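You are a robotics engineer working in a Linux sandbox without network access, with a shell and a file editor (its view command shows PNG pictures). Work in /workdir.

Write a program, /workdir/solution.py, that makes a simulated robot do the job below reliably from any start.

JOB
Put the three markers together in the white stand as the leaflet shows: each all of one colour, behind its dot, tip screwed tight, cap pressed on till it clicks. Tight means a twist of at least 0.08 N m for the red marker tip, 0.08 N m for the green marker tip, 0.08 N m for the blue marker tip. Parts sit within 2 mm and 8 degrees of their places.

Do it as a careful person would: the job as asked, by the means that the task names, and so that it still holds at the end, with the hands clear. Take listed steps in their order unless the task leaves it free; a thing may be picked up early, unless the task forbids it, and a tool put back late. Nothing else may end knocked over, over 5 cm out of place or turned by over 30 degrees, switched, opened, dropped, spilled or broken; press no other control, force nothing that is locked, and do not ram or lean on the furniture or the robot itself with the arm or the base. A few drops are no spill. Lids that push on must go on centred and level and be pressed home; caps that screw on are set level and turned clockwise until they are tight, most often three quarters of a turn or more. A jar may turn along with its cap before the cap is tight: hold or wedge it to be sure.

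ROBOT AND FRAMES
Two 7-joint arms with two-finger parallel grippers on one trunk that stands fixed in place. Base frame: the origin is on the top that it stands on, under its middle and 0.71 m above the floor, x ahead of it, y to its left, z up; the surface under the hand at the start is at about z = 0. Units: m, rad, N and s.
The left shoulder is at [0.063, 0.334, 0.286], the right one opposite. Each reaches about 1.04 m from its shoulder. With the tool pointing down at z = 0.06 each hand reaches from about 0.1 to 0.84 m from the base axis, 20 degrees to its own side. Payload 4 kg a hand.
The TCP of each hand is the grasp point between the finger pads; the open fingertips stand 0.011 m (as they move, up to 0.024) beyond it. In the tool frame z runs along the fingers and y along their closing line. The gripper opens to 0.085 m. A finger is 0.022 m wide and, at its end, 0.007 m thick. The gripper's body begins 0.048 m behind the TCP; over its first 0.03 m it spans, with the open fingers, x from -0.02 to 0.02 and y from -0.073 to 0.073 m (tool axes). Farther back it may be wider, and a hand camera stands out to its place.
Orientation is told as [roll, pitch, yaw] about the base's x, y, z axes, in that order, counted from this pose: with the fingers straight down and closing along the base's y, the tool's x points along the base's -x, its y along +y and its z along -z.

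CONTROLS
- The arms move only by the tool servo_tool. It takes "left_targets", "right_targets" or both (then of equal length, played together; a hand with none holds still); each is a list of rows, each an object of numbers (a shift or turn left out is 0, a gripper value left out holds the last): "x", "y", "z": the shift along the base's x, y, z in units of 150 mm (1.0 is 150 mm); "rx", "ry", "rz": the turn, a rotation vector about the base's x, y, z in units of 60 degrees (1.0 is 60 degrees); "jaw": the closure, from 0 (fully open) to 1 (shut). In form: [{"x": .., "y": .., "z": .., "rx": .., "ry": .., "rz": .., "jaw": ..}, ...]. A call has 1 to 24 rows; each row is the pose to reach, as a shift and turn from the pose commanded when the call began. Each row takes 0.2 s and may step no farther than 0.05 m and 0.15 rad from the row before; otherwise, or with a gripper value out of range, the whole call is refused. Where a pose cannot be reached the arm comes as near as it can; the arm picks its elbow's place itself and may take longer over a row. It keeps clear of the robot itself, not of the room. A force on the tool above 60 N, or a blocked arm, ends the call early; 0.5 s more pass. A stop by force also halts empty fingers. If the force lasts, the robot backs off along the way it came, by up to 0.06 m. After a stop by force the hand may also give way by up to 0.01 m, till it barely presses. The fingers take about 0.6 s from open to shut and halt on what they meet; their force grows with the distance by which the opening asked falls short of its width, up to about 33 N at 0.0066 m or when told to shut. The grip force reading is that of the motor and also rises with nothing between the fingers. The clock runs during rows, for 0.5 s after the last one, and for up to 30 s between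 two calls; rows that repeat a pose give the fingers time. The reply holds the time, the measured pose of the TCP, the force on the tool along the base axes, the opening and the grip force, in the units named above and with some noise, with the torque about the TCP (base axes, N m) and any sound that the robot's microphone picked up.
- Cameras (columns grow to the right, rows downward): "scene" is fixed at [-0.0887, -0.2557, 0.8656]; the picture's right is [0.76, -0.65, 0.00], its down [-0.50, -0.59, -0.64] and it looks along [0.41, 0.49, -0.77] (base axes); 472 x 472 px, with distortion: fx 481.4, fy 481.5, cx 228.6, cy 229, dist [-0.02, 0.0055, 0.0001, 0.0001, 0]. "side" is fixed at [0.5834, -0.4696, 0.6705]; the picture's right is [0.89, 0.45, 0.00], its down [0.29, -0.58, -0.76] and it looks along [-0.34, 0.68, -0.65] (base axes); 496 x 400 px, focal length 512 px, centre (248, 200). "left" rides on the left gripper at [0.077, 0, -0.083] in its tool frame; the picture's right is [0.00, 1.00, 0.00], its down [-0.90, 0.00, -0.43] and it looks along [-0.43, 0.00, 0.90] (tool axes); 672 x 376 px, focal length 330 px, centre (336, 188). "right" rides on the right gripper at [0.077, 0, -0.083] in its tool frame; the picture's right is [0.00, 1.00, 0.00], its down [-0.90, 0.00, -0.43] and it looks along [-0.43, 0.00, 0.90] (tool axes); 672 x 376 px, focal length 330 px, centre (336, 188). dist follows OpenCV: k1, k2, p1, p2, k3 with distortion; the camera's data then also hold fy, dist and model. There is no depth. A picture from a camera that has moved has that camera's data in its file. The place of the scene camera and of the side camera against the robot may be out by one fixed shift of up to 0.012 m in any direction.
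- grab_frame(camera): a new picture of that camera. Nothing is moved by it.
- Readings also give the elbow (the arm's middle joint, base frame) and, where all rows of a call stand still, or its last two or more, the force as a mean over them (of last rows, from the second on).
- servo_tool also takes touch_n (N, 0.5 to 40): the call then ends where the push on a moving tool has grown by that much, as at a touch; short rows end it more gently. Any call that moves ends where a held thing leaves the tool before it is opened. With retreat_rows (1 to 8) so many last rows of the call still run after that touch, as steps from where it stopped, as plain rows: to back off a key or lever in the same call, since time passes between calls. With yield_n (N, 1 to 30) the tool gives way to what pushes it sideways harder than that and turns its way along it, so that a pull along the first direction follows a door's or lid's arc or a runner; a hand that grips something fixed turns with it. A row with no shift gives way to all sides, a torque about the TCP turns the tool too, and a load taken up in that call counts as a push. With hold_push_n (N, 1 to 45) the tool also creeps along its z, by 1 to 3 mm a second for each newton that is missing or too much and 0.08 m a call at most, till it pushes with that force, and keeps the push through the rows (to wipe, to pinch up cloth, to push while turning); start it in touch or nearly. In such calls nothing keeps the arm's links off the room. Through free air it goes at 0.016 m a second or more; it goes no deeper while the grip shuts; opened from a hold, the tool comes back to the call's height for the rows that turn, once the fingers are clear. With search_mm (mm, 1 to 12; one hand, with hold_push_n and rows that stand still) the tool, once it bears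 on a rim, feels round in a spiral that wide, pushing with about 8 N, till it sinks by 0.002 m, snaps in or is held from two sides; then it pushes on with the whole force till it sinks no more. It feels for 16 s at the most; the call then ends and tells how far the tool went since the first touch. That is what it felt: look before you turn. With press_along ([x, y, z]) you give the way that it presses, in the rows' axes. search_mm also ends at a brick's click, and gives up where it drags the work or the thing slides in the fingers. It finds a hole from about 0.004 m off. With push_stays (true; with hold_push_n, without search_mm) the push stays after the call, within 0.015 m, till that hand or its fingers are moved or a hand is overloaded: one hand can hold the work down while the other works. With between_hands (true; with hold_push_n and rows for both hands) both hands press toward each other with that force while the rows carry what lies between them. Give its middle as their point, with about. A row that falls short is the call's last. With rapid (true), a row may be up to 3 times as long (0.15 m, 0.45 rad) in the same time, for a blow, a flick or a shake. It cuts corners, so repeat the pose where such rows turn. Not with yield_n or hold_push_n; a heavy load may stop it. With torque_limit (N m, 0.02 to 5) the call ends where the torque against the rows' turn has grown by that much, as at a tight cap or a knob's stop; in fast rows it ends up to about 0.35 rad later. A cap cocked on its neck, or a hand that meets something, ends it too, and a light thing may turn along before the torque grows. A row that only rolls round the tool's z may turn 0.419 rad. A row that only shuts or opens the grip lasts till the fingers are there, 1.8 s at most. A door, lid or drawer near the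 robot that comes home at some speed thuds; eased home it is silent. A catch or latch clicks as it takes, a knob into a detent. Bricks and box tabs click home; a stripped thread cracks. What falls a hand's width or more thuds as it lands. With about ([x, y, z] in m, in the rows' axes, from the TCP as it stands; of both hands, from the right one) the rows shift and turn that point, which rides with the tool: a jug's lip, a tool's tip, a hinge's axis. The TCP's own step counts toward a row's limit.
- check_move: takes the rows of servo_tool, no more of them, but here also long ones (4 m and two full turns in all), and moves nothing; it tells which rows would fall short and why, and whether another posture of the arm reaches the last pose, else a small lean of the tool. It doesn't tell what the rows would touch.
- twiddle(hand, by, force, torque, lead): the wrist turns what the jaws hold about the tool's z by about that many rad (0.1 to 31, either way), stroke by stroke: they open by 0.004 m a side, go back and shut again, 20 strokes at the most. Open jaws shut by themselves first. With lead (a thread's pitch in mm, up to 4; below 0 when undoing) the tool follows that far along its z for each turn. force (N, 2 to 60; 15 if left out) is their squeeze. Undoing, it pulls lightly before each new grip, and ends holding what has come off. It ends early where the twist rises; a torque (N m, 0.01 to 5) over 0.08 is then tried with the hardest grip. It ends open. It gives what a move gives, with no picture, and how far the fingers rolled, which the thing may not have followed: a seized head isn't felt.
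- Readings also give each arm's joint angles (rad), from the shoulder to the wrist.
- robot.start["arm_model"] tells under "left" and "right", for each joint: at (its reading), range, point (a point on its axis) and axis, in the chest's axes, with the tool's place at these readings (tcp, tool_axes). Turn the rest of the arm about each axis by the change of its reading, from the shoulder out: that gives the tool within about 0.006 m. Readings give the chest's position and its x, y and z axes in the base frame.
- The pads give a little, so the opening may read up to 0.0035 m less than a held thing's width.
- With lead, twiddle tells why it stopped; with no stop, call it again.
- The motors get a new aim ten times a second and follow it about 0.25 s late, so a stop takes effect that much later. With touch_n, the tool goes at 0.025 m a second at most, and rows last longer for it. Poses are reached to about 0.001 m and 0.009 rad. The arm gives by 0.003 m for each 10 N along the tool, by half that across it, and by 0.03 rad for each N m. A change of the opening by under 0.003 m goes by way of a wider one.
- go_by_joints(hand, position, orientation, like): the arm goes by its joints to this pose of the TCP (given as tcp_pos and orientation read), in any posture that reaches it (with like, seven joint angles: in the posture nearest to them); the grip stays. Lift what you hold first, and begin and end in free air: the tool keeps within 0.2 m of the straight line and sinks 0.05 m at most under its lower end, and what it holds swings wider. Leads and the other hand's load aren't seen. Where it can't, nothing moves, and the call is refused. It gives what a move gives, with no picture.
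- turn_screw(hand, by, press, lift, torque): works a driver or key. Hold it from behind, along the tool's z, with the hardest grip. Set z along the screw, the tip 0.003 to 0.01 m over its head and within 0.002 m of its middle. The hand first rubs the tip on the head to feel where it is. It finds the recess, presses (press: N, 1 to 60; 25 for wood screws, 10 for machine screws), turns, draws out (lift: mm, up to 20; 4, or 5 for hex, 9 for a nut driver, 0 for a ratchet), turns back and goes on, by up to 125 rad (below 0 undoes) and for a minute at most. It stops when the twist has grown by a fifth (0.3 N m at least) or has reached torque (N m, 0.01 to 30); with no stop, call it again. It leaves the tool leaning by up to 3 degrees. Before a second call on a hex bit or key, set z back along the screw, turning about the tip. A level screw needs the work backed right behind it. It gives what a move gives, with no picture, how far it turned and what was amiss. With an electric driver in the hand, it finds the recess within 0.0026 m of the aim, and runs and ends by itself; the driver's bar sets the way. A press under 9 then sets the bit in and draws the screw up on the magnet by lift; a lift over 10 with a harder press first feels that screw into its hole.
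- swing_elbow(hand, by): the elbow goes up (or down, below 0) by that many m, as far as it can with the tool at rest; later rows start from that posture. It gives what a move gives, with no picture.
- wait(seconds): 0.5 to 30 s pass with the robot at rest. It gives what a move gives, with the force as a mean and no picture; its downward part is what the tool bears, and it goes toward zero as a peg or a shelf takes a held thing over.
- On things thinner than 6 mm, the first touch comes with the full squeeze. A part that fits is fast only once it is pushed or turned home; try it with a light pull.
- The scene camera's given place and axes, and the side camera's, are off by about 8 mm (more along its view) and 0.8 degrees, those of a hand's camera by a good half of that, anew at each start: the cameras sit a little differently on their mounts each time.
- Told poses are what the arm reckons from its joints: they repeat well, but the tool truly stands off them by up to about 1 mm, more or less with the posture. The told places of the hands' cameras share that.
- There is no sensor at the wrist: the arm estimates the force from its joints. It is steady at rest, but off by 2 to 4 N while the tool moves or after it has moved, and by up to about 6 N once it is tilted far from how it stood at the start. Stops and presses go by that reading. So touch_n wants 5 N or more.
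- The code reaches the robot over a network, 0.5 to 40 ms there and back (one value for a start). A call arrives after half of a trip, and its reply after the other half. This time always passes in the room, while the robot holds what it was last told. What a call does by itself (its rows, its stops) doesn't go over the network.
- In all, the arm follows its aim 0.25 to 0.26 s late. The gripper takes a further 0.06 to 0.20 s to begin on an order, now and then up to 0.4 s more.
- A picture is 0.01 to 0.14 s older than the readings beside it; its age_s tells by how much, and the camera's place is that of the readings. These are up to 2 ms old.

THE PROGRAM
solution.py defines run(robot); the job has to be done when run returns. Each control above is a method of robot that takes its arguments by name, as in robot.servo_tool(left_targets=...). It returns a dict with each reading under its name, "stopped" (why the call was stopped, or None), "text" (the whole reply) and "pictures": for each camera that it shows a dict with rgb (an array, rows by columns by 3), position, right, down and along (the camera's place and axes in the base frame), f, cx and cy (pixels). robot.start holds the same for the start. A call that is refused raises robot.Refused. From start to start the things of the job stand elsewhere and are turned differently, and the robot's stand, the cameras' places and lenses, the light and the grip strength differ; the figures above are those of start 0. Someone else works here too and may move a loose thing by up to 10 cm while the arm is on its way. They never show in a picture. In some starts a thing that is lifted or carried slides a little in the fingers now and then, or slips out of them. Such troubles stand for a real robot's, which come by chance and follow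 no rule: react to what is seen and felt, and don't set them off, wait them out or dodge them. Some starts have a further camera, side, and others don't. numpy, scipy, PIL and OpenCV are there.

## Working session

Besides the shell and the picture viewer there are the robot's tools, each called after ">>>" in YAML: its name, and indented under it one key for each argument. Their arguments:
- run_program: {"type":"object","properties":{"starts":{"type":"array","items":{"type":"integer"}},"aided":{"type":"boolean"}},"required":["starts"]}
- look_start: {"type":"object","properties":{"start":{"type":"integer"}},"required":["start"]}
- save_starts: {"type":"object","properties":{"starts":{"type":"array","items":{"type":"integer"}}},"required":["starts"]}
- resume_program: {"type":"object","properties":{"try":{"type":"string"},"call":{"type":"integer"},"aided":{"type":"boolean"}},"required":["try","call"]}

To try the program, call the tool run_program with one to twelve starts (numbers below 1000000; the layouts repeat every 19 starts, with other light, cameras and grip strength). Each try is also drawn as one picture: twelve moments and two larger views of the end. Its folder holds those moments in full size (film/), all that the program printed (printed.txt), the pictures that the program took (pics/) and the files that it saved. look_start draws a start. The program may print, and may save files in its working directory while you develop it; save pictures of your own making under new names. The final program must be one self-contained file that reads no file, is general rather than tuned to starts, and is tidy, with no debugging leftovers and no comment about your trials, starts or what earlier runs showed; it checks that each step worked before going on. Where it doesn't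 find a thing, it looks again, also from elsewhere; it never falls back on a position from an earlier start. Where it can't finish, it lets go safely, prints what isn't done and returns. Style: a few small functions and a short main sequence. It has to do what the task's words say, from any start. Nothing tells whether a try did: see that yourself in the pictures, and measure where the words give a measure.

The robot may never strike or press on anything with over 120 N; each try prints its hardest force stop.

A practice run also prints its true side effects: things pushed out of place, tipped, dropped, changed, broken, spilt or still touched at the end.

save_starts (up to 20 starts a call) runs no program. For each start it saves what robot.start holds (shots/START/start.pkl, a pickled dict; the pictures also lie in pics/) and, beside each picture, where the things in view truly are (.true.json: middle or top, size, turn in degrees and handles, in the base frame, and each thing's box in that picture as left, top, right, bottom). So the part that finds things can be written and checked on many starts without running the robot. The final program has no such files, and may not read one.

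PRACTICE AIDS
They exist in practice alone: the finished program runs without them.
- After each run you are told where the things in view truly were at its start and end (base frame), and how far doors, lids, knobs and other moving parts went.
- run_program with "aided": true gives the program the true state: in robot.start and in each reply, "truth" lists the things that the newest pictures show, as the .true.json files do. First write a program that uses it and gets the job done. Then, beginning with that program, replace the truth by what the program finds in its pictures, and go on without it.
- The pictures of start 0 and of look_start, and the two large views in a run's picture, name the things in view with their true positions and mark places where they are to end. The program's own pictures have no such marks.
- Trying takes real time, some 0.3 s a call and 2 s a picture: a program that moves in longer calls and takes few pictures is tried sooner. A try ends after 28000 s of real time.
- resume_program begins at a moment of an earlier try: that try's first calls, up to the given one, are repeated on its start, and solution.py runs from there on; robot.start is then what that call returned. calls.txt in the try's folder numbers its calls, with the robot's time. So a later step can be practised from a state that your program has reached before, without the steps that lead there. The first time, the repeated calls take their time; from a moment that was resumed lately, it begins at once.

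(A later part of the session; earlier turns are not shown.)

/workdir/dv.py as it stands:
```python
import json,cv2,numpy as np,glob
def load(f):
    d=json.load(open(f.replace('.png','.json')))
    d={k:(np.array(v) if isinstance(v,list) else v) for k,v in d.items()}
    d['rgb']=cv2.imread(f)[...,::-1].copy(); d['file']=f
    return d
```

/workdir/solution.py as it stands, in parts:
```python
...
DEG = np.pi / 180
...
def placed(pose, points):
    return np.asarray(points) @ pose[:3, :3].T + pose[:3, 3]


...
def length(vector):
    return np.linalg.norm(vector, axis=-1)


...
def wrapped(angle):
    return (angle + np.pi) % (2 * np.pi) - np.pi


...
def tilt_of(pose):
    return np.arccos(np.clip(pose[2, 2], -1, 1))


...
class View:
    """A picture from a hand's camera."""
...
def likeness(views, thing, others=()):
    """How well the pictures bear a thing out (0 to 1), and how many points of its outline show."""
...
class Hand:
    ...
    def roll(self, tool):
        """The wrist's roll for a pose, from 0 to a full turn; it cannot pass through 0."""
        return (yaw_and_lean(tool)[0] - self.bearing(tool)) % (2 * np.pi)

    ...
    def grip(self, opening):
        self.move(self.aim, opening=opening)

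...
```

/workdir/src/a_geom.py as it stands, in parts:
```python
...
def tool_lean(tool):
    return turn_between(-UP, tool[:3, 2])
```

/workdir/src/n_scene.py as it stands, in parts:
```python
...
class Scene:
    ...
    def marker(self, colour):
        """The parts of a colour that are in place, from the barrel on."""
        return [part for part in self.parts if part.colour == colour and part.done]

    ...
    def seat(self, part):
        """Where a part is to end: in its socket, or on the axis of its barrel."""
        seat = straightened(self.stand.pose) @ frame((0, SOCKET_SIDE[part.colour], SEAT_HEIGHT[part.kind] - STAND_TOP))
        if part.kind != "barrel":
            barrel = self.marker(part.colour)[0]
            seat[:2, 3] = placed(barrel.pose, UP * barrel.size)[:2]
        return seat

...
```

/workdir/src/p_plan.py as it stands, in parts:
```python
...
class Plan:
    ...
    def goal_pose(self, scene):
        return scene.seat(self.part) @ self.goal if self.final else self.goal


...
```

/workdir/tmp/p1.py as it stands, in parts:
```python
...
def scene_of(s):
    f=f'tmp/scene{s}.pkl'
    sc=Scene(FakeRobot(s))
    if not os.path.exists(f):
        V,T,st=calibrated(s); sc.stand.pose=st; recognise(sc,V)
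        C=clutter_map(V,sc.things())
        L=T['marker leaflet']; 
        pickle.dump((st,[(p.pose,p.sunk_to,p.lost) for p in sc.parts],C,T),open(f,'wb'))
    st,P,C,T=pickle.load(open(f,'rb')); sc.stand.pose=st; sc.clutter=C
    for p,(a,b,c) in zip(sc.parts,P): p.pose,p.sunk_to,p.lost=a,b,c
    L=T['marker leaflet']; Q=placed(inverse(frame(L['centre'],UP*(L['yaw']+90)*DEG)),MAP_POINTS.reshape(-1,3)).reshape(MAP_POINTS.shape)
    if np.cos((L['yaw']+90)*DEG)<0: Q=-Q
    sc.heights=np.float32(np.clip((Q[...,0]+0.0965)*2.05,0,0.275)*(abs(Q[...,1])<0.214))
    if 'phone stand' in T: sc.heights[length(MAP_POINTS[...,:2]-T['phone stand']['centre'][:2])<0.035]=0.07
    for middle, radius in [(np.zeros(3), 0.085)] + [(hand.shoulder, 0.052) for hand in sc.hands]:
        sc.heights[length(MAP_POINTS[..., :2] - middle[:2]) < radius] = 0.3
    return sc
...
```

```bash
cd /workdir; python3 - <<'E'
s=open('tmp/p1.py').read()
s=s.replace("        L=T['marker leaflet']; \n","")
s=s.replace("    L=T['marker leaflet']; Q=","""    import json
    for g in glob.glob(f'shots/{s}/pics/*.true.json'):
        d=json.load(open(g)); d=d if isinstance(d,list) else d.get('things',d); T.update({t['name']:t for t in d})
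    L=T.get('marker leaflet',dict(centre=[st[0,3]+0.345,0.2,0.133],yaw=-90)); Q=""")
open('tmp/p1.py','w').write(s)
E
export OMP_NUM_THREADS=1; (python3 tmp/p1.py 0 1 2 3 4 5 6 7 8 9 > tmp/a.txt 2>&1 &  python3 tmp/p1.py 10 11 12 13 14 15 16 17 18 > tmp/b.txt 2>&1; wait); cat tmp/a.txt tmp/b.txt
```

```text
== 0 []
bbarR 0.7  gbarR 1.4  rbarR 2.6  bcarR 0.1  rcarR 0.5  gcarR 0.8  btipR 1.9  rtipR 2.9  gtipL 4.6  bcapL 1.0  gcapL 1.2  rcapR 4.1
== 1 []
red barrel 23.1 l final=False pick[0.464 0.228 0.03 ] roll 241 lean 45 grip z 0.048 put[ 0.527 -0.1    0.048] roll 241 lean 45 goaltilt 0 0.7s
bbarR 0.7  rbarR 1.8  gbarL 3.4  rcarL 0.1  gcarL 0.1  bcarL 0.1  rtipL 1.1  btipR 1.8  gtipR 4.9  gcapR 0.5  rcapR 1.1  bcapL 1.8
== 2 []
gbarL 0.7  rbarL 1.8  bbarL 2.2  rcarL 0.1  bcarL 0.1  gcarL 0.1  rtipL 0.9  gtipL 1.7  btipR 2.8  gcapR 0.6  rcapR 1.1  bcapL 1.7
== 3 []
red barrel 14.4 r final=False pick[ 0.211 -0.128  0.044] roll 209 lean 44 grip z 0.028 put[ 0.537 -0.358  0.028] roll 270 lean 45 goaltilt 0 1.3s
blue cap 22.3 l final=False pick[ 0.231 -0.082  0.044] roll 148 lean 17 grip z 0.002 put[0.44  0.231 0.028] roll 116 lean 15 goaltilt 90 0.6s
blue cap 12.3 l final=False pick[0.44  0.26  0.026] roll 249 lean 45 grip z 0.031 put[0.468 0.308 0.031] roll 276 lean 45 goaltilt 0 0.6s
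rbarR 1.1  bbarR 1.6  gbarL 2.7  bcarL 0.1  rcarL 0.1  gcarL 0.1  rtipL 0.4  gtipL 2.4  btipR 2.9  gcapR 0.6  bcapL 1.7  rcapL 2.5
== 4 []
bbarL 0.8  gbarL 1.8  rbarL 2.6  bcarL 0.6  gcarL 0.8  rcarL 1.5  rtipL 1.5  btipR 2.2  gtipL 5.2  gcapL 1.2  bcapL 1.3  rcapR 3.1
== 5 []
blue barrel 23.5 l final=False pick[0.482 0.057 0.04 ] roll 168 lean 0 grip z 0.012 put[0.443 0.163 0.041] roll 174 lean 0 goaltilt 90 1.5s
blue barrel 17.6 l final=False pick[0.454 0.157 0.035] roll 176 lean 30 grip z 0.024 put[0.475 0.167 0.025] roll 76 lean 60 goaltilt 0 1.4s
green barrel 25.2 r final=False pick[ 0.511 -0.093  0.036] roll 232 lean 30 grip z 0.004 put[ 0.506 -0.472  0.037] roll 245 lean 30 goaltilt 90 0.7s
green barrel 14.9 r final=False pick[ 0.553 -0.446  0.029] roll 213 lean 30 grip z 0.058 put[ 0.531 -0.458  0.058] roll 258 lean 60 goaltilt 0 0.6s
gbarR 1.2  rbarR 3.2  bbarL 3.1  rcarL 0.2  gcarL 0.6  bcarL 1.0  rtipL 3.0  btipL 4.7  gtipL 16.3  gcapL 0.5  bcapL 3.2  rcapL 5.3
== 6 []
rbarL 0.2  bbarL 1.6  gbarR 3.5  bcarR 0.1  rcarR 0.1  gcarR 0.3  rtipR 1.0  btipR 1.2  gtipR 3.8  rcapR 0.5  gcapR 0.7  bcapL 1.7
== 7 []
gbarR 1.3  bbarR 1.9  rbarL 2.7  bcarL 0.1  rcarL 0.1  gcarL 0.1  rtipL 0.9  btipR 2.9  gtipR 3.6  rcapR 0.7  gcapR 1.2  bcapL 1.6
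== 8 []
green cap 16.2 r final=False pick[0.356 0.213 0.045] roll 275 lean 27 grip z 0.028 put[0.467 0.376 0.028] roll 179 lean 60 goaltilt 0 0.6s
bbarL 0.5  rbarL 1.7  gbarL 2.5  bcarL 0.2  gcarL 0.3  rcarL 0.9  rtipL 1.5  gtipR 3.4  btipR 4.6  bcapR 0.4  rcapR 1.4  gcapL 1.7
== 9 []
blue barrel 18.2 l final=False pick[0.448 0.211 0.029] roll 263 lean 30 grip z 0.029 put[0.5   0.408 0.029] roll 267 lean 60 goaltilt 0 0.8s
rbarL 0.7  bbarL 1.1  gbarL 2.3  bcarL 0.4  gcarL 0.4  rcarL 0.5  rtipL 1.5  gtipL 2.2  btipR 2.7  gcapR 0.6  bcapL 2.3  rcapR 3.5
== 10 []
rbarL 0.4  bbarR 3.2  gbarR 2.1  rcarR 0.5  gcarR 0.6  bcarR 1.1  rtipR 1.5  btipR 1.6  gtipL 4.3  rcapL 0.3  gcapL 1.1  bcapL 1.6
== 11 []
bbarL 0.8  rbarL 1.3  gbarR 3.3  gcarR 0.1  rcarR 0.1  bcarR 0.2  rtipR 0.8  btipR 2.3  gtipR 3.3  gcapR 0.5  rcapR 1.1  bcapL 2.0
== 12 []
blue barrel 29.2 l final=False pick[0.333 0.328 0.034] roll 225 lean 45 grip z 0.028 put[ 0.491 -0.264  0.028] roll 214 lean 45 goaltilt 0 0.8s
rbarR 0.8  bbarR 1.6  gbarL 3.8  bcarL 0.6  gcarL 1.3  rcarR 1.8  btipR 1.1  rtipR 1.4  gtipR 2.7  bcapR 1.4  rcapR 1.5  gcapR 1.9
== 13 []
red barrel 23.9 l final=False pick[ 0.209 -0.249  0.041] roll 204 lean 1 grip z 0.012 put[0.493 0.113 0.041] roll 147 lean 0 goaltilt 90 0.8s
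red barrel 13.7 l final=False pick[0.469 0.156 0.026] roll 118 lean 45 grip z 0.061 put[0.475 0.167 0.061] roll 133 lean 45 goaltilt 0 0.7s
rbarL 0.8  bbarR 2.4  gbarR 1.5  rcarR 0.5  gcarR 0.6  bcarR 0.8  rtipR 1.3  btipR 1.6  gtipL 2.1  rcapL 0.3  gcapL 1.1  bcapL 1.5
== 14 []
bbarR 0.3  rbarR 1.0  gbarL 2.2  bcarL 0.5  gcarL 0.6  rcarL 0.9  rtipL 2.8  btipR 3.6  gtipR 4.3  bcapR 0.9  gcapR 1.2  rcapR 2.6
== 15 []
gbarR 0.6  bbarL 2.1  rbarR 4.1  bcarR 0.2  gcarL 1.3  rcarL 1.0  rtipL 1.5  btipR 2.4  gtipR 3.0  bcapR 0.4  rcapR 1.5  gcapL 2.4
== 16 []
gbarL 0.7  bbarL 1.6  rbarR 2.7  bcarR 0.1  rcarR 0.2  gcarR 0.4  btipR 1.0  rtipR 1.7  gtipR 4.1  gcapR 0.6  bcapL 2.0  rcapL 5.5
== 17 []
red barrel 15.9 r final=False pick[ 0.194 -0.087  0.048] roll 191 lean 30 grip z 0.025 put[ 0.534 -0.259  0.025] roll 265 lean 60 goaltilt 0 0.9s
bbarL 0.7  gbarL 1.2  rbarR 2.7  bcarR 0.1  rcarR 0.2  gcarR 0.4  rtipR 3.4  gtipR 4.0  btipR 4.5  gcapR 0.7  bcapL 2.1  rcapR 3.4
== 18 []
rbarL 0.4  bbarL 1.4  gbarR 2.3  rcarR 0.1  bcarR 0.1  gcarR 0.4  rtipR 1.4  btipR 1.7  gtipR 3.6  gcapR 0.6  rcapR 1.1  bcapL 1.7
```

```bash
cd /workdir; cat > src/dev.py <<'E'

# DEV
import pickle, time
_meta=[]; _truth={}
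_NAMES={'barrel':'marker barrel','cartridge':'ink cartridge','tip':'marker tip','cap':'marker cap'}
np.set_printoptions(precision=4,suppress=True,linewidth=200)
def dlog(*a):
    with open('log.txt','a') as f: print(*a,file=f)
def _cmp(th):
    if th.pose is None: return f'{th}: none'
    t=_truth.get('marker stand' if th.kind=='stand' else f'{th.colour} {_NAMES[th.kind]}')
    mid=placed(th.pose,(-0.0065,0,-0.013)) if th.kind=='stand' else th.middle
    s=f'{th}: at {np.round(mid*1000,1)} tilt {tilt_of(th.pose)/DEG:.1f} yaw {np.arctan2(th.pose[1,0],th.pose[0,0])/DEG:.0f}'+(' LOST' if th.lost else '')
    if t: s+=f" | err {np.round((mid-t['centre'])*1000,1)} true tilt {t['tilt']} yaw {wrapped((t['yaw']+90)*DEG)/DEG:.0f}"+('' if t in _truth.get('_now',[]) else ' (old)')
    return s
def dev_wrap(robot):
    for name in ('servo_tool','twiddle','swing_elbow','go_by_joints','check_move'):
        def make(name,f):
            def g(**kw):
                h=kw.get('hand') or ('left' if 'left_targets' in kw else 'right')
                try: r=f(**kw)
                except Exception as e:
                    dlog('      . REFUSED',name,h,e); raise
                extra=[l[:230].replace('the force on the tool changed by as much as was asked; the commanded pose now lies on the row\'s line, as far along as the tool got','TOUCH') for l in r['text'].split('\n') if not l.startswith(('left_','right_','chest','time_s','right joints','left joints'))]
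                opts={k:v for k,v in kw.items() if not k.endswith('targets') and k!='hand'}
                if name=='check_move': dlog('      . check',h,extra)
                else: dlog('      .',name.replace('servo_tool','mv'),h[0],r['time_s'],r[h+'_tcp_pos'],[round(a/DEG) for a in r[h+'_orientation']],'F',r[h+'_wrist_force'],'w',r[h+'_grip_width'],'j',*[round(j,1) for j in r[h+'_joint angles']],'ez',round(r[h+'_elbow'][2],2),opts or '',extra or '')
                return r
            return g
        setattr(robot,name,make(name,getattr(robot,name)))
    grab=robot.grab_frame
    def grab_frame(**kw):
        r=grab(**kw); _truth.update({t['name']:t for t in r.get('truth',[])}); _truth['_now']=r.get('truth',[]); return r
    robot.grab_frame=grab_frame
    init=View.__init__
    def view_init(self,hand,picture):
        init(self,hand,picture); self.number=len(_meta)
        _meta.append(dict({k:v for k,v in picture.items() if k!='rgb'},side=hand.side,pose=hand.pose,width=hand.width,mount=hand.mount_error,truth=_truth.get('_now',[]),
            things=[(t.kind,t.colour,t.pose,t.sunk_to,t.lost,t.done) for t in ([_S[0].stand]+_S[0].parts if _S else [])]))
        pickle.dump(_meta,open('meta.pkl','wb')); dlog('      . view',self.number)
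    View.__init__=view_init
_S=[]
def _hook(name,after,before=None):
    f=globals()[name]
    def g(*a,**k):
        if before: before(*a,**k)
        t=time.process_time()
        try: r=f(*a,**k)
        except Trouble as e:
            dlog('  !!',name,e); raise
        s=after(r,*a,**k)
        if s is not None: dlog(f'  {name} ({time.process_time()-t:.1f}s)',s)
        return r
    globals()[name]=g
def _lk(scene,views,th):
    s,n=likeness(views,th,scene.things(th)); return f' lk {s:.2f}/{n}'
def _plan(p,scene,*a,**k):
    pick=p.part.pose@p.grip; put=p.goal_pose(scene)@p.grip
    return f"{p.part} try {p.part.tries} cost {p.cost:.1f} {p.hand.side} final={p.final} pick{pick[:3,3]} roll {p.hand.roll(pick)/DEG:.0f} lean {length(tool_lean(pick))/DEG:.0f} gz {p.grip[2,3]:.3f} put{put[:3,3]} roll {p.hand.roll(put)/DEG:.0f} lean {length(tool_lean(put))/DEG:.0f} goaltilt {tilt_of(p.goal)/DEG:.0f}"
def _survey(r,sc):
    pickle.dump((sc.heights,sc.clutter),open('maps.pkl','wb')); return '\n    '+'\n    '.join(map(_cmp,[sc.stand]+sc.parts))
_last={}
_hook('settle',lambda r,*a,**k:_last.update(settle=r))
_hook('survey',_survey,lambda sc:_S.append(sc))
_hook('best_plan',_plan)
_hook('approach',lambda r,sc,p:f"{r} {_cmp(p.part)} lk {_last['settle']:.2f}")
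_hook('see_load',lambda r,sc,h,v:_cmp(h.load)+_lk(sc,v,h.load)+f' in tool {np.round(h.load_in_tool[:3,3]*1000,1)} axis {np.round(h.load_in_tool[:3,2],3)}')
_hook('see_seat',lambda r,sc,p,v:f'{r} '+' ; '.join(_cmp(t)+_lk(sc,v,t) for t in [sc.stand]+sc.marker(p.colour)[:1]))
_hook('seen_at_seat',lambda r,sc,v,p:f'{r} {_cmp(p)}'+_lk(sc,v,p)+f' off {np.round((p.pose[:3,3]-sc.seat(p)[:3,3])*1000,1) if p.pose is not None else 0}')
_hook('find_again',lambda r,sc,p:_cmp(p))
_hook('notice_changes',lambda r,sc,v:str([str(p) for p in sc.parts if p.lost]))
_hook('put',lambda r,sc,p:f'{p.part} released')
_hook('pick_up',lambda r,p:None)
_hook('tighten',lambda r,*a:'ok')
_hook('press_home',lambda r,*a:'ok')
_hook('recover',lambda r,*a:'ok')
_hook('inspect',lambda r,sc:'done: '+str(sum(p.done for p in sc.parts)))
_run=run
def run(robot):
    dev_wrap(robot); _run(robot); print('views',len(_meta),'tries',[p.tries for p in _S[0].parts])
E
cat > build.sh <<'E'
# usage: sh build.sh [final]
if [ "$1" = final ]; then cat src/[a-w]_*.py > solution.py; else cat src/[a-w]_*.py src/dev.py > solution.py; fi
python3 -c "import ast;ast.parse(open('solution.py').read())"; python3 -m pyflakes solution.py 2>/dev/null | head; wc -l solution.py
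E
sh build.sh; python3 -c "import solution"
```

```text
1483 solution.py
```

>>> run_program:
  starts: [0,9,17]
  aided: true

```text
start 0: the program ran to its end; ended at 1573 s after 975 calls; force stops 0; side effects: none; picture: runs/011_start0/film.png
truly, at the start (base frame, m): marker stand middle [0.299, 0.06, 0.029], turned -90.0 degrees; red marker barrel middle [0.503, 0.067, 0.049], turned 114.0 degrees; red ink cartridge middle [0.377, 0.092, 0.049], turned -90.0 degrees; green marker barrel middle [0.204, 0.234, 0.049], turned -57.0 degrees; green ink cartridge middle [0.445, 0.092, 0.049], turned -90.0 degrees; blue marker barrel middle [0.497, -0.086, 0.049], turned 155.0 degrees; blue ink cartridge middle [0.377, 0.028, 0.049], turned -90.0 degrees; red marker tip middle [0.366, -0.016, 0.04], turned 75.0 degrees; red marker cap middle [0.236, 0.082, 0.037], turned 61.0 degrees; green marker tip middle [0.225, 0.028, 0.038], turned -90.0 degrees; green marker cap middle [0.377, 0.156, 0.035], turned -90.0 degrees; blue marker tip middle [0.236, 0.153, 0.04], turned 46.0 degrees; blue marker cap middle [0.225, -0.036, 0.035], turned -90.0 degrees; marker leaflet middle [0.64, 0.27, 0.133], turned -89.0 degrees; long grey twin marker cap middle [0.363, 0.377, 0.012], turned -88.0 degrees; blue gel pen cap middle [0.35, 0.365, 0.009], turned -89.0 degrees
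truly, at the end (base frame, m): marker stand middle [0.299, 0.06, 0.029], turned -90.0 degrees; red marker barrel middle [0.305, 0.118, 0.073], turned -91.0 degrees; red ink cartridge middle [0.304, 0.118, 0.088], turned -81.0 degrees; green marker barrel middle [0.305, 0.06, 0.073], turned -90.0 degrees; green ink cartridge middle [0.305, 0.061, 0.088], turned -131.0 degrees; blue marker barrel middle [0.305, 0.002, 0.073], turned -89.0 degrees; blue ink cartridge middle [0.305, 0.002, 0.088], turned -56.0 degrees; red marker tip middle [0.305, 0.118, 0.136], turned -91.0 degrees; red marker cap middle [0.305, 0.118, 0.149], turned -19.0 degrees; green marker tip middle [0.305, 0.06, 0.136], turned 118.0 degrees; green marker cap middle [0.305, 0.06, 0.149], turned -44.0 degrees; blue marker tip middle [0.305, 0.002, 0.136], turned 175.0 degrees; blue marker cap middle [0.305, 0.002, 0.149], turned -120.0 degrees; thick black marker middle [0.332, 0.553, 0.008], turned -97.0 degrees; long double marker cap middle [0.302, 0.533, 0.006], turned 81.0 degrees; peach gel pen middle [0.346, 0.515, 0.005], turned -99.0 degrees
the green barrel was not found
the green barrel was not found
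the green barrel was not found
Not done: green barrel, green cartridge, green tip, green cap
views 239 tries [1, 10, 1, 4, 2, 9, 1, 1, 1, 1, 1, 1]

start 9: the program ran to its end; ended at 1782 s after 1147 calls; force stops 0; side effects: none; picture: runs/011_start9/film.png
truly, at the start (base frame, m): marker stand middle [0.3, -0.038, 0.029], turned 91.0 degrees; red marker barrel middle [0.518, 0.064, 0.049], turned 107.0 degrees; red ink cartridge middle [0.379, 0.011, 0.049], turned -90.0 degrees; green marker barrel middle [0.333, 0.168, 0.049], turned 159.0 degrees; green ink cartridge middle [0.447, 0.012, 0.049], turned -90.0 degrees; blue marker barrel middle [0.446, 0.232, 0.013], turned -2.0 degrees; blue ink cartridge middle [0.38, -0.053, 0.049], turned -90.0 degrees; red marker tip middle [0.38, -0.117, 0.038], turned -90.0 degrees; red marker cap middle [0.227, 0.011, 0.035], turned -90.0 degrees; green marker tip middle [0.21, -0.067, 0.04], turned -178.0 degrees; green marker cap middle [0.379, 0.075, 0.035], turned -90.0 degrees; blue marker tip middle [0.227, 0.075, 0.038], turned -90.0 degrees; blue marker cap middle [0.228, -0.117, 0.035], turned -90.0 degrees; phone stand middle [0.452, -0.223, 0.037], turned -114.0 degrees; marker leaflet middle [0.659, 0.124, 0.133], turned -93.0 degrees; olive gel pen cap middle [0.45, 0.164, 0.004], turned 81.0 degrees
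truly, at the end (base frame, m): marker stand middle [0.3, -0.038, 0.029], turned 91.0 degrees; red marker barrel middle [0.295, -0.096, 0.073], turned 91.0 degrees; red ink cartridge middle [0.295, -0.095, 0.088], turned -90.0 degrees; green marker barrel middle [0.544, -0.379, 0.049], turned 90.0 degrees; green ink cartridge middle [0.544, -0.379, 0.064], turned -104.0 degrees; blue marker barrel middle [0.292, 0.02, 0.073], turned 93.0 degrees; blue ink cartridge middle [0.38, -0.053, 0.049], turned -90.0 degrees; red marker tip middle [0.295, -0.096, 0.136], turned 62.0 degrees; red marker cap middle [0.227, 0.011, 0.035], turned -90.0 degrees; green marker tip middle [0.544, -0.379, 0.112], turned 2.0 degrees; green marker cap middle [0.379, 0.075, 0.035], turned -90.0 degrees; blue marker tip middle [0.227, 0.075, 0.038], turned -90.0 degrees; blue marker cap middle [0.228, -0.117, 0.035], turned -90.0 degrees; pen holder middle [0.477, 0.575, 0.051], turned -84.0 degrees; thick black marker middle [0.332, 0.503, 0.008], turned -97.0 degrees; wooden pen tray middle [0.285, -0.55, 0.012], turned 0.0 degrees
truly, parts that move: right table drawer slides from 0 (shut) to 280 (open) mm: 0 at the start, 0 to 0 on the way, 0 at the end
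the left hand did not get there: stopped in row 11 (left hand): the held thing left the tool; the commanded pose is now the measured one
the red barrel was not found
Not done: red barrel, green barrel, red cartridge, green cartridge, blue cartridge, red tip, green tip, blue tip, red cap, green cap, blue cap
views 283 tries [9, 9, 5, 1, 1, 9, 1, 2, 0, 0, 0, 0]

start 17: the program did not end by itself; ended at 17007 s after 20148 calls; force stops 0; side effects: none; picture: runs/011_start17/film.png
truly, at the start (base frame, m): marker stand middle [0.249, 0.06, 0.029], turned -90.0 degrees; red marker barrel middle [0.198, -0.062, 0.029], turned 168.0 degrees; red ink cartridge middle [0.327, 0.092, 0.049], turned -90.0 degrees; green marker barrel middle [0.319, -0.125, 0.049], turned -59.0 degrees; green ink cartridge middle [0.395, 0.092, 0.049], turned -90.0 degrees; blue marker barrel middle [0.453, 0.075, 0.049], turned -123.0 degrees; blue ink cartridge middle [0.327, 0.028, 0.049], turned -90.0 degrees; red marker tip middle [0.327, -0.036, 0.038], turned -90.0 degrees; red marker cap middle [0.182, 0.107, 0.037], turned -2.0 degrees; green marker tip middle [0.175, 0.028, 0.038], turned -90.0 degrees; green marker cap middle [0.327, 0.156, 0.035], turned -90.0 degrees; blue marker tip middle [0.175, 0.156, 0.038], turned -90.0 degrees; blue marker cap middle [0.171, -0.022, 0.037], turned -104.0 degrees; phone stand middle [0.402, -0.173, 0.037], turned -114.0 degrees; flask lid middle [0.717, -0.088, 0.147], turned -90.0 degrees; marker leaflet middle [0.603, 0.182, 0.133], turned -92.0 degrees
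truly, at the end (base frame, m): marker stand middle [0.249, 0.06, 0.029], turned -90.0 degrees; red marker barrel middle [0.256, 0.118, 0.073], turned -91.0 degrees; red ink cartridge middle [0.256, 0.118, 0.088], turned -83.0 degrees; green marker barrel middle [0.255, 0.06, 0.073], turned -91.0 degrees; green ink cartridge middle [0.256, 0.06, 0.088], turned -81.0 degrees; blue marker barrel middle [0.256, 0.002, 0.073], turned -90.0 degrees; blue ink cartridge middle [0.256, 0.001, 0.088], turned -66.0 degrees; red marker tip middle [0.256, 0.118, 0.136], turned -176.0 degrees; red marker cap middle [0.256, 0.118, 0.149], turned -2.0 degrees; green marker tip middle [0.255, 0.06, 0.136], turned 96.0 degrees; green marker cap middle [0.255, 0.06, 0.149], turned -128.0 degrees; blue marker tip middle [0.256, 0.002, 0.136], turned 86.0 degrees; blue marker cap middle [0.256, 0.002, 0.149], turned -104.0 degrees; pen holder middle [0.427, 0.625, 0.051], turned -84.0 degrees; black brush pen middle [0.323, 0.534, 0.005], turned -98.0 degrees; black double marker middle [0.317, 0.522, 0.005], turned -99.0 degrees
of reach
the right hand did not get there: out of reach
the right hand did not get there: out of reach
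the right hand did not get there: out of reach
the right hand did not get there: out of reach
the right hand did not get there: out of reach
the right hand did not get there: out of reach
the right hand did not get there: out of reach
the right hand did not get there: out of reach
the right hand did not get there: out of reach
the right hand did not get there: out of reach
the right hand did not get there: out of reach
the right hand did not get there: out of reach
the right hand did not get there: out of reach
the right hand did not get there: out of reach
the right hand did not get there: out of reach
the right hand did not get there: out of reach
the right hand did not get there: out of reach
the right hand did not get there: out of reach
the right hand did not get there: out of reach
the right hand did not get there: out of reach
the right hand did not get there: out of reach
the right hand did not get there: out of reach
the right hand did not get there: out of reach
the right hand did not get there: out of reach
the right hand did not get there: out of reach
the right hand did not get there: out of reach
the right hand did not get there: out of reach
the right hand did not get there: out of reach
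the right hand did not get there: out of reach
the right hand did not get there: out of reach
the right hand did not get there: out of reach
the right hand did not get there: out of reach
the right hand did not get there: out of reach
the right hand did not get there: out of reach
the right hand did not get there: out of reach
the right hand did not get there: out of reach
the right hand did not get there: out of reach
the right hand did not get there: out of reach
the right hand did not get there: out of reach
the right hand did not get there: out of reach
the right hand did not get there: out of reach
the right hand did not get there: out of reach
the right hand did not get there: out of reach
the right hand did not get there: out of reach
the right hand did not get there: out of reach
the right hand did not get there: out of reach
the right hand did not get there: out of reach
the right hand did not get there: out of reach
the right hand did not get there: out of reach
the right hand did not get there: out of reach
the right hand did not get there: out of reach
the right hand did not get there: out of reach
the right hand did not get there: out of reach
```

```bash
cd /workdir; ls -la --time-style=full-iso runs/011_start0/ runs/011_start9 runs/011_start17 | grep -E "log|film.png|solution"; df -h . | tail -1; grep -v "^      \." runs/011_start0/log.txt | cut -c1-250 | head -90
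```

```text
-rw-r--r--  1 agent agent 1225702 1970-01-01 00:00:00.000000000 +0000 film.png
-rw-r--r--  1 agent agent   86641 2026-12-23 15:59:50.305199103 +0000 log.txt
-rw-r--r--  1 agent agent   70325 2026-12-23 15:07:36.567554421 +0000 solution.py
-rw-r--r--  1 agent agent 1017823 1970-01-01 00:00:00.000000000 +0000 film.png
-rw-r--r--  1 agent agent 3212479 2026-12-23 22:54:16.660464683 +0000 log.txt
-rw-r--r--  1 agent agent   70325 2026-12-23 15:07:36.168905116 +0000 solution.py
-rw-r--r--  1 agent agent 1197382 1970-01-01 00:00:00.000000000 +0000 film.png
-rw-r--r--  1 agent agent  103245 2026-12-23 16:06:49.993882411 +0000 log.txt
-rw-r--r--  1 agent agent   70325 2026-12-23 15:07:35.708987907 +0000 solution.py
/dev/vda        252G  2.3G   79G   3% /
  survey (21.0s) 
    stand: at [298.5  59.7  29.2] tilt 0.0 yaw -0 | err [-0.5 -0.3  0.2] true tilt 0 yaw 0
    red barrel: at [503.3  67.   47.7] tilt 0.5 yaw -159 | err [ 0.3 -0.  -1.3] true tilt 0 yaw -156
    green barrel: at [203.6 233.4  48.8] tilt 0.8 yaw 34 | err [-0.4 -0.6 -0.2] true tilt 0 yaw 33
    blue barrel: at [497.5 -86.4  48.1] tilt 0.7 yaw -116 | err [ 0.5 -0.4 -0.9] true tilt 0 yaw -115
    red cartridge: at [377.2  91.8  48.6] tilt 0.3 yaw -5 | err [ 0.2 -0.2 -0.4] true tilt 0 yaw 0
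    green cartridge: at [445.   91.9  50. ] tilt 1.0 yaw -21 | err [-0.  -0.1  1. ] true tilt 0 yaw 0
    blue cartridge: at [377.1  27.7  48.3] tilt 0.2 yaw -8 | err [ 0.1 -0.3 -0.7] true tilt 0 yaw 0
    red tip: at [366.1 -16.1  39.4] tilt 0.9 yaw 2 | err [ 0.1 -0.1 -0.6] true tilt 0 yaw 165
    green tip: at [225.1  27.7  37.4] tilt 0.8 yaw 3 | err [ 0.1 -0.3 -0.6] true tilt 0 yaw 0
    blue tip: at [235.7 152.7  39.4] tilt 0.7 yaw 8 | err [-0.3 -0.3 -0.6] true tilt 0 yaw 136
    red cap: at [235.9  81.8  36.8] tilt 0.3 yaw 6 | err [-0.1 -0.2 -0.2] true tilt 0 yaw 151
    green cap: at [376.9 155.8  34.4] tilt 0.9 yaw 8 | err [-0.1 -0.2 -0.6] true tilt 0 yaw 0
    blue cap: at [224.7 -36.4  34.9] tilt 0.6 yaw -0 | err [-0.3 -0.4 -0.1] true tilt 0 yaw 0
  best_plan (0.1s) blue barrel try 0 cost 0.6 right final=True pick[ 0.4971 -0.0863  0.0844] roll 199 lean 1 gz 0.085 put[0.305  0.0017 0.1092] roll 291 lean 0 goaltilt 0
  approach (0.1s) True blue barrel: at [497.6 -86.2  47.9] tilt 0.0 yaw -115 | err [ 0.6 -0.2 -1.1] true tilt 0 yaw -115 lk 0.72
  see_load (0.0s) blue barrel: at [305.4   1.4 164.6] tilt 0.3 yaw 0 | err [-0.6 -0.6  0.6] true tilt 0 yaw 0 lk 0.91/80 in tool [-0.5 -0.7 83.6] axis [ 0.004  0.003 -1.   ]
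  see_seat (0.0s) True stand: at [298.9  59.3  29. ] tilt 0.0 yaw -0 | err [-0.1 -0.7  0. ] true tilt 0 yaw 0 lk 0.88/69
  put (0.1s) blue barrel released
  best_plan (0.1s) green barrel try 0 cost 1.3 right final=True pick[0.2031 0.2336 0.0851] roll 258 lean 1 gz 0.085 put[0.3054 0.0593 0.109 ] roll 241 lean 0 goaltilt 0
  approach (0.1s) True green barrel: at [204.1 234.   48.6] tilt 0.0 yaw 34 | err [ 0.1 -0.  -0.4] true tilt 0 yaw 33 lk 0.78
  see_load (0.0s) green barrel: at [305.4  58.6 160.9] tilt 0.1 yaw -13 | err [ 0.4 -0.4 -0.1] true tilt 0 yaw -13 lk 0.83/94 in tool [-0.3  0.5 84.5] axis [-0.001 -0.004 -1.   ]
  see_seat (0.0s) True stand: at [299.2  59.5  29. ] tilt 0.1 yaw -0 | err [ 0.2 -0.5  0. ] true tilt 0 yaw 0 lk 0.83/67
  put (0.1s) green barrel released
  best_plan (0.0s) red barrel try 0 cost 2.3 right final=True pick[0.503  0.0668 0.084 ] roll 99 lean 1 gz 0.085 put[0.3058 0.1175 0.109 ] roll 238 lean 0 goaltilt 0
  approach (0.1s) True red barrel: at [503.7  66.3  47.6] tilt 0.0 yaw -154 | err [ 0.7 -0.7 -1.4] true tilt 0 yaw -156 lk 0.79
  see_load (0.0s) red barrel: at [305.8 116.2 161.8] tilt 0.6 yaw -1 | err [-0.2  0.2 -0.2] true tilt 1 yaw -2 lk 0.91/99 in tool [-1.4 -0.5 84.1] axis [-0.001  0.006 -1.   ]
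  see_seat (0.0s) True stand: at [298.9  59.3  29. ] tilt 0.1 yaw -0 | err [-0.1 -0.7 -0. ] true tilt 0 yaw 0 lk 0.90/58
  put (0.1s) red barrel released
  seen_at_seat (0.2s) True red barrel: at [305.6 117.4  70.9] tilt 0.2 yaw -1 | err [ 0.6 -0.6 -2.1] true tilt 0 yaw -1 lk 0.92/67 off [-0.1 -0.2 -1.4]
  seen_at_seat (0.2s) True green barrel: at [306.3  58.2  70.7] tilt 2.2 yaw -16 | err [ 1.3 -1.8 -2.3] true tilt 0 yaw 0 lk 0.77/61 off [ 1.3 -3.2 -1.5]
  seen_at_seat (0.2s) True blue barrel: at [305.3   1.7  71.5] tilt 0.6 yaw -2 | err [ 0.3 -0.3 -1.5] true tilt 0 yaw -1 lk 0.70/69 off [-0.9 -0.1 -0.7]
  notice_changes (0.0s) []
  inspect (0.7s) done: 3
  best_plan (0.2s) blue cartridge try 0 cost 0.4 right final=True pick[0.3769 0.0276 0.0993] roll 288 lean 0 gz 0.095 put[0.3058 0.0019 0.1386] roll 291 lean 0 goaltilt 0
  approach (0.1s) False blue cartridge: at [377.1  27.7  48.3] tilt 0.2 yaw -8 LOST | err [ 0.1 -0.3 -0.7] true tilt 0 yaw 0 lk 0.28
  notice_changes (0.0s) ['blue cartridge']
  seen_at_seat (0.0s) False blue cartridge: at [377.1  27.7  48.3] tilt 0.2 yaw -8 LOST | err [ 0.1 -0.3 -0.7] true tilt 0 yaw 0 lk 0.75/21 off [ 71.4  25.9 -39.1]
  notice_changes (0.1s) ['blue cartridge']
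  find_again (2.0s) blue cartridge: at [377.3  27.7  49. ] tilt 0.4 yaw -6 | err [ 0.3 -0.3  0. ] true tilt 0 yaw 0
  best_plan (0.2s) blue cartridge try 1 cost 0.2 right final=True pick[0.377  0.0277 0.1   ] roll 305 lean 0 gz 0.095 put[0.3058 0.0019 0.1384] roll 291 lean 0 goaltilt 0
  approach (0.0s) False blue cartridge: at [377.3  27.7  49. ] tilt 0.4 yaw -6 LOST | err [ 0.3 -0.3  0. ] true tilt 0 yaw 0 lk 0.32
  notice_changes (0.0s) ['blue cartridge']
  seen_at_seat (0.0s) False blue cartridge: at [377.3  27.7  49. ] tilt 0.4 yaw -6 LOST | err [ 0.3 -0.3  0. ] true tilt 0 yaw 0 lk 0.78/21 off [ 71.9  25.7 -38.4]
  notice_changes (0.1s) ['blue cartridge']
  find_again (2.0s) blue cartridge: at [377.3  27.5  48.7] tilt 0.1 yaw 10 | err [ 0.3 -0.5 -0.3] true tilt 0 yaw 0
  best_plan (0.2s) blue cartridge try 2 cost 0.2 right final=True pick[0.3773 0.0277 0.0997] roll 291 lean 0 gz 0.095 put[0.3058 0.002  0.1384] roll 306 lean 0 goaltilt 0
  approach (0.1s) False blue cartridge: at [377.3  27.5  48.7] tilt 0.1 yaw 10 LOST | err [ 0.3 -0.5 -0.3] true tilt 0 yaw 0 lk 0.29
  notice_changes (0.1s) ['blue cartridge']
  seen_at_seat (0.0s) False blue cartridge: at [377.3  27.5  48.7] tilt 0.1 yaw 10 LOST | err [ 0.3 -0.5 -0.3] true tilt 0 yaw 0 lk 0.77/21 off [ 71.6  25.7 -38.9]
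  notice_changes (0.1s) ['blue cartridge']
  find_again (2.2s) blue cartridge: at [377.   27.4  47.8] tilt 0.5 yaw 2 | err [ 0.  -0.6 -1.2] true tilt 0 yaw 0
  best_plan (0.2s) blue cartridge try 3 cost 0.4 right final=True pick[0.3774 0.0273 0.0988] roll 298 lean 0 gz 0.095 put[0.3058 0.0018 0.1387] roll 291 lean 0 goaltilt 0
  approach (0.0s) False blue cartridge: at [377.   27.4  47.8] tilt 0.5 yaw 2 LOST | err [ 0.  -0.6 -1.2] true tilt 0 yaw 0 lk 0.29
  notice_changes (0.0s) ['blue cartridge']
  seen_at_seat (0.0s) False blue cartridge: at [377.   27.4  47.8] tilt 0.5 yaw 2 LOST | err [ 0.  -0.6 -1.2] true tilt 0 yaw 0 lk 0.74/22 off [ 70.8  25.6 -39.7]
  notice_changes (0.1s) ['blue cartridge']
  find_again (2.0s) blue cartridge: at [377.1  27.5  49.2] tilt 0.1 yaw 10 | err [ 0.1 -0.5  0.2] true tilt 0 yaw 0
  best_plan (0.2s) blue cartridge try 4 cost 0.3 right final=True pick[0.377  0.0274 0.1002] roll 276 lean 0 gz 0.095 put[0.3059 0.002  0.1385] roll 276 lean 0 goaltilt 0
  approach (0.1s) False blue cartridge: at [377.1  27.5  49.2] tilt 0.1 yaw 10 LOST | err [ 0.1 -0.5  0.2] true tilt 0 yaw 0 lk 0.27
  notice_changes (0.1s) ['blue cartridge']
  seen_at_seat (0.0s) False blue cartridge: at [377.1  27.5  49.2] tilt 0.1 yaw 10 LOST | err [ 0.1 -0.5  0.2] true tilt 0 yaw 0 lk 0.73/22 off [ 71.3  25.7 -38.3]
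  notice_changes (0.2s) ['blue cartridge']
  find_again (2.3s) blue cartridge: at [377.2  27.5  49.4] tilt 0.1 yaw -25 | err [ 0.2 -0.5  0.4] true tilt 0 yaw 0
  best_plan (0.2s) red cartridge try 0 cost 0.5 right final=True pick[0.3771 0.0917 0.0996] roll 301 lean 0 gz 0.095 put[0.3058 0.1175 0.1385] roll 298 lean 0 goaltilt 0
  approach (0.1s) False red cartridge: at [377.2  91.8  48.6] tilt 0.3 yaw -5 LOST | err [ 0.2 -0.2 -0.4] true tilt 0 yaw 0 lk 0.28
  notice_changes (0.1s) ['red cartridge']
  seen_at_seat (0.0s) False red cartridge: at [377.2  91.8  48.6] tilt 0.3 yaw -5 LOST | err [ 0.2 -0.2 -0.4] true tilt 0 yaw 0 lk 0.92/29 off [ 71.6 -25.4 -38.8]
  notice_changes (0.2s) ['red cartridge']
  find_again (2.6s) red cartridge: at [377.2  91.5  48.2] tilt 0.2 yaw -20 | err [ 0.2 -0.5 -0.8] true tilt 0 yaw 0
  best_plan (0.2s) blue cartridge try 5 cost 0.2 right final=True pick[0.3771 0.0276 0.1004] roll 301 lean 0 gz 0.095 put[0.3058 0.0018 0.1384] roll 291 lean 0 goaltilt 0
  approach (0.1s) False blue cartridge: at [377.2  27.5  49.4] tilt 0.1 yaw -25 LOST | err [ 0.2 -0.5  0.4] true tilt 0 yaw 0 lk 0.30
  notice_changes (0.1s) ['blue cartridge']
  seen_at_seat (0.0s) False blue cartridge: at [377.2  27.5  49.4] tilt 0.1 yaw -25 LOST | err [ 0.2 -0.5  0.4] true tilt 0 yaw 0 lk 0.74/22 off [ 71.5  25.6 -38.3]
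  notice_changes (0.2s) ['blue cartridge']
  find_again (3.2s) blue cartridge: at [376.8  27.5  47.8] tilt 0.4 yaw 23 | err [-0.2 -0.5 -1.2] true tilt 0 yaw 0
  best_plan (0.2s) blue cartridge try 6 cost 0.4 right final=True pick[0.3772 0.0274 0.0988] roll 289 lean 0 gz 0.095 put[0.3058 0.0019 0.1387] roll 261 lean 0 goaltilt 0
  approach (0.1s) False blue cartridge: at [376.8  27.5  47.8] tilt 0.4 yaw 23 LOST | err [-0.2 -0.5 -1.2] true tilt 0 yaw 0 lk 0.26
  notice_changes (0.1s) ['blue cartridge']
  seen_at_seat (0.0s) False blue cartridge: at [376.8  27.5  47.8] tilt 0.4 yaw 23 LOST | err [-0.2 -0.5 -1.2] true tilt 0 yaw 0 lk 0.73/21 off [ 70.8  25.7 -39.7]
  notice_changes (0.2s) ['blue cartridge']
  find_again (3.2s) blue cartridge: at [377.2  27.6  49.2] tilt 0.2 yaw 2 | err [ 0.2 -0.4  0.2] true tilt 0 yaw 0
  best_plan (0.3s) red cartridge try 1 cost 0.6 right final=True pick[0.3771 0.0916 0.0992] roll 302 lean 0 gz 0.095 put[0.3057 0.1174 0.1385] roll 283 lean 0 goaltilt 0
  approach (0.1s) False red cartridge: at [377.2  91.5  48.2] tilt 0.2 yaw -20 LOST | err [ 0.2 -0.5 -0.8] true tilt 0 yaw 0 lk 0.32
  notice_changes (0.1s) ['red cartridge']
  find_again (1.6s) red cartridge: at [377.6  90.8  49. ] tilt 0.8 yaw 12 | err [ 0.6 -1.2  0. ] true tilt 0 yaw 0
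  best_plan (0.3s) blue cartridge try 7 cost 0.8 right final=True pick[0.377  0.0276 0.1002] roll 208 lean 0 gz 0.095 put[0.3057 0.0018 0.1385] roll 291 lean 0 goaltilt 0
  approach (0.1s) False blue cartridge: at [377.2  27.6  49.2] tilt 0.2 yaw 2 LOST | err [ 0.2 -0.4  0.2] true tilt 0 yaw 0 lk 0.20
  notice_changes (0.1s) ['blue cartridge']
  seen_at_seat (0.0s) False blue cartridge: at [377.2  27.6  49.2] tilt 0.2 yaw 2 LOST | err [ 0.2 -0.4  0.2] true tilt 0 yaw 0 lk 0.78/21 off [ 71.4  25.6 -38.4]
```

```bash
cd /workdir; ls; ls runs | tail; wc -l src/*.py; cat build.sh
```

```text
ba0.py
build.sh
data
devlib.py
dv.py
exp.py
lab.py
mont.py
pics
py
runs
shots
solution.py
src
start0
tmp
truth.py
009_start16
009_start17
009_start18
010_start12
010_start15
010_start17
010_start5
011_start0
011_start17
011_start9
  102 src/a_geom.py
  111 src/b_shapes.py
  114 src/c_view.py
  112 src/d_fit.py
   80 src/dev.py
  106 src/e_search.py
  105 src/f_map.py
  142 src/m_hand.py
   93 src/n_scene.py
  141 src/o_look.py
  141 src/p_plan.py
  182 src/s_skills.py
   54 src/w_main.py
 1483 total
# usage: sh build.sh [final]
if [ "$1" = final ]; then cat src/[a-w]_*.py > solution.py; else cat src/[a-w]_*.py src/dev.py > solution.py; fi
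python3 -c "import ast;ast.parse(open('solution.py').read())"; python3 -m pyflakes solution.py 2>/dev/null | head; wc -l solution.py
```

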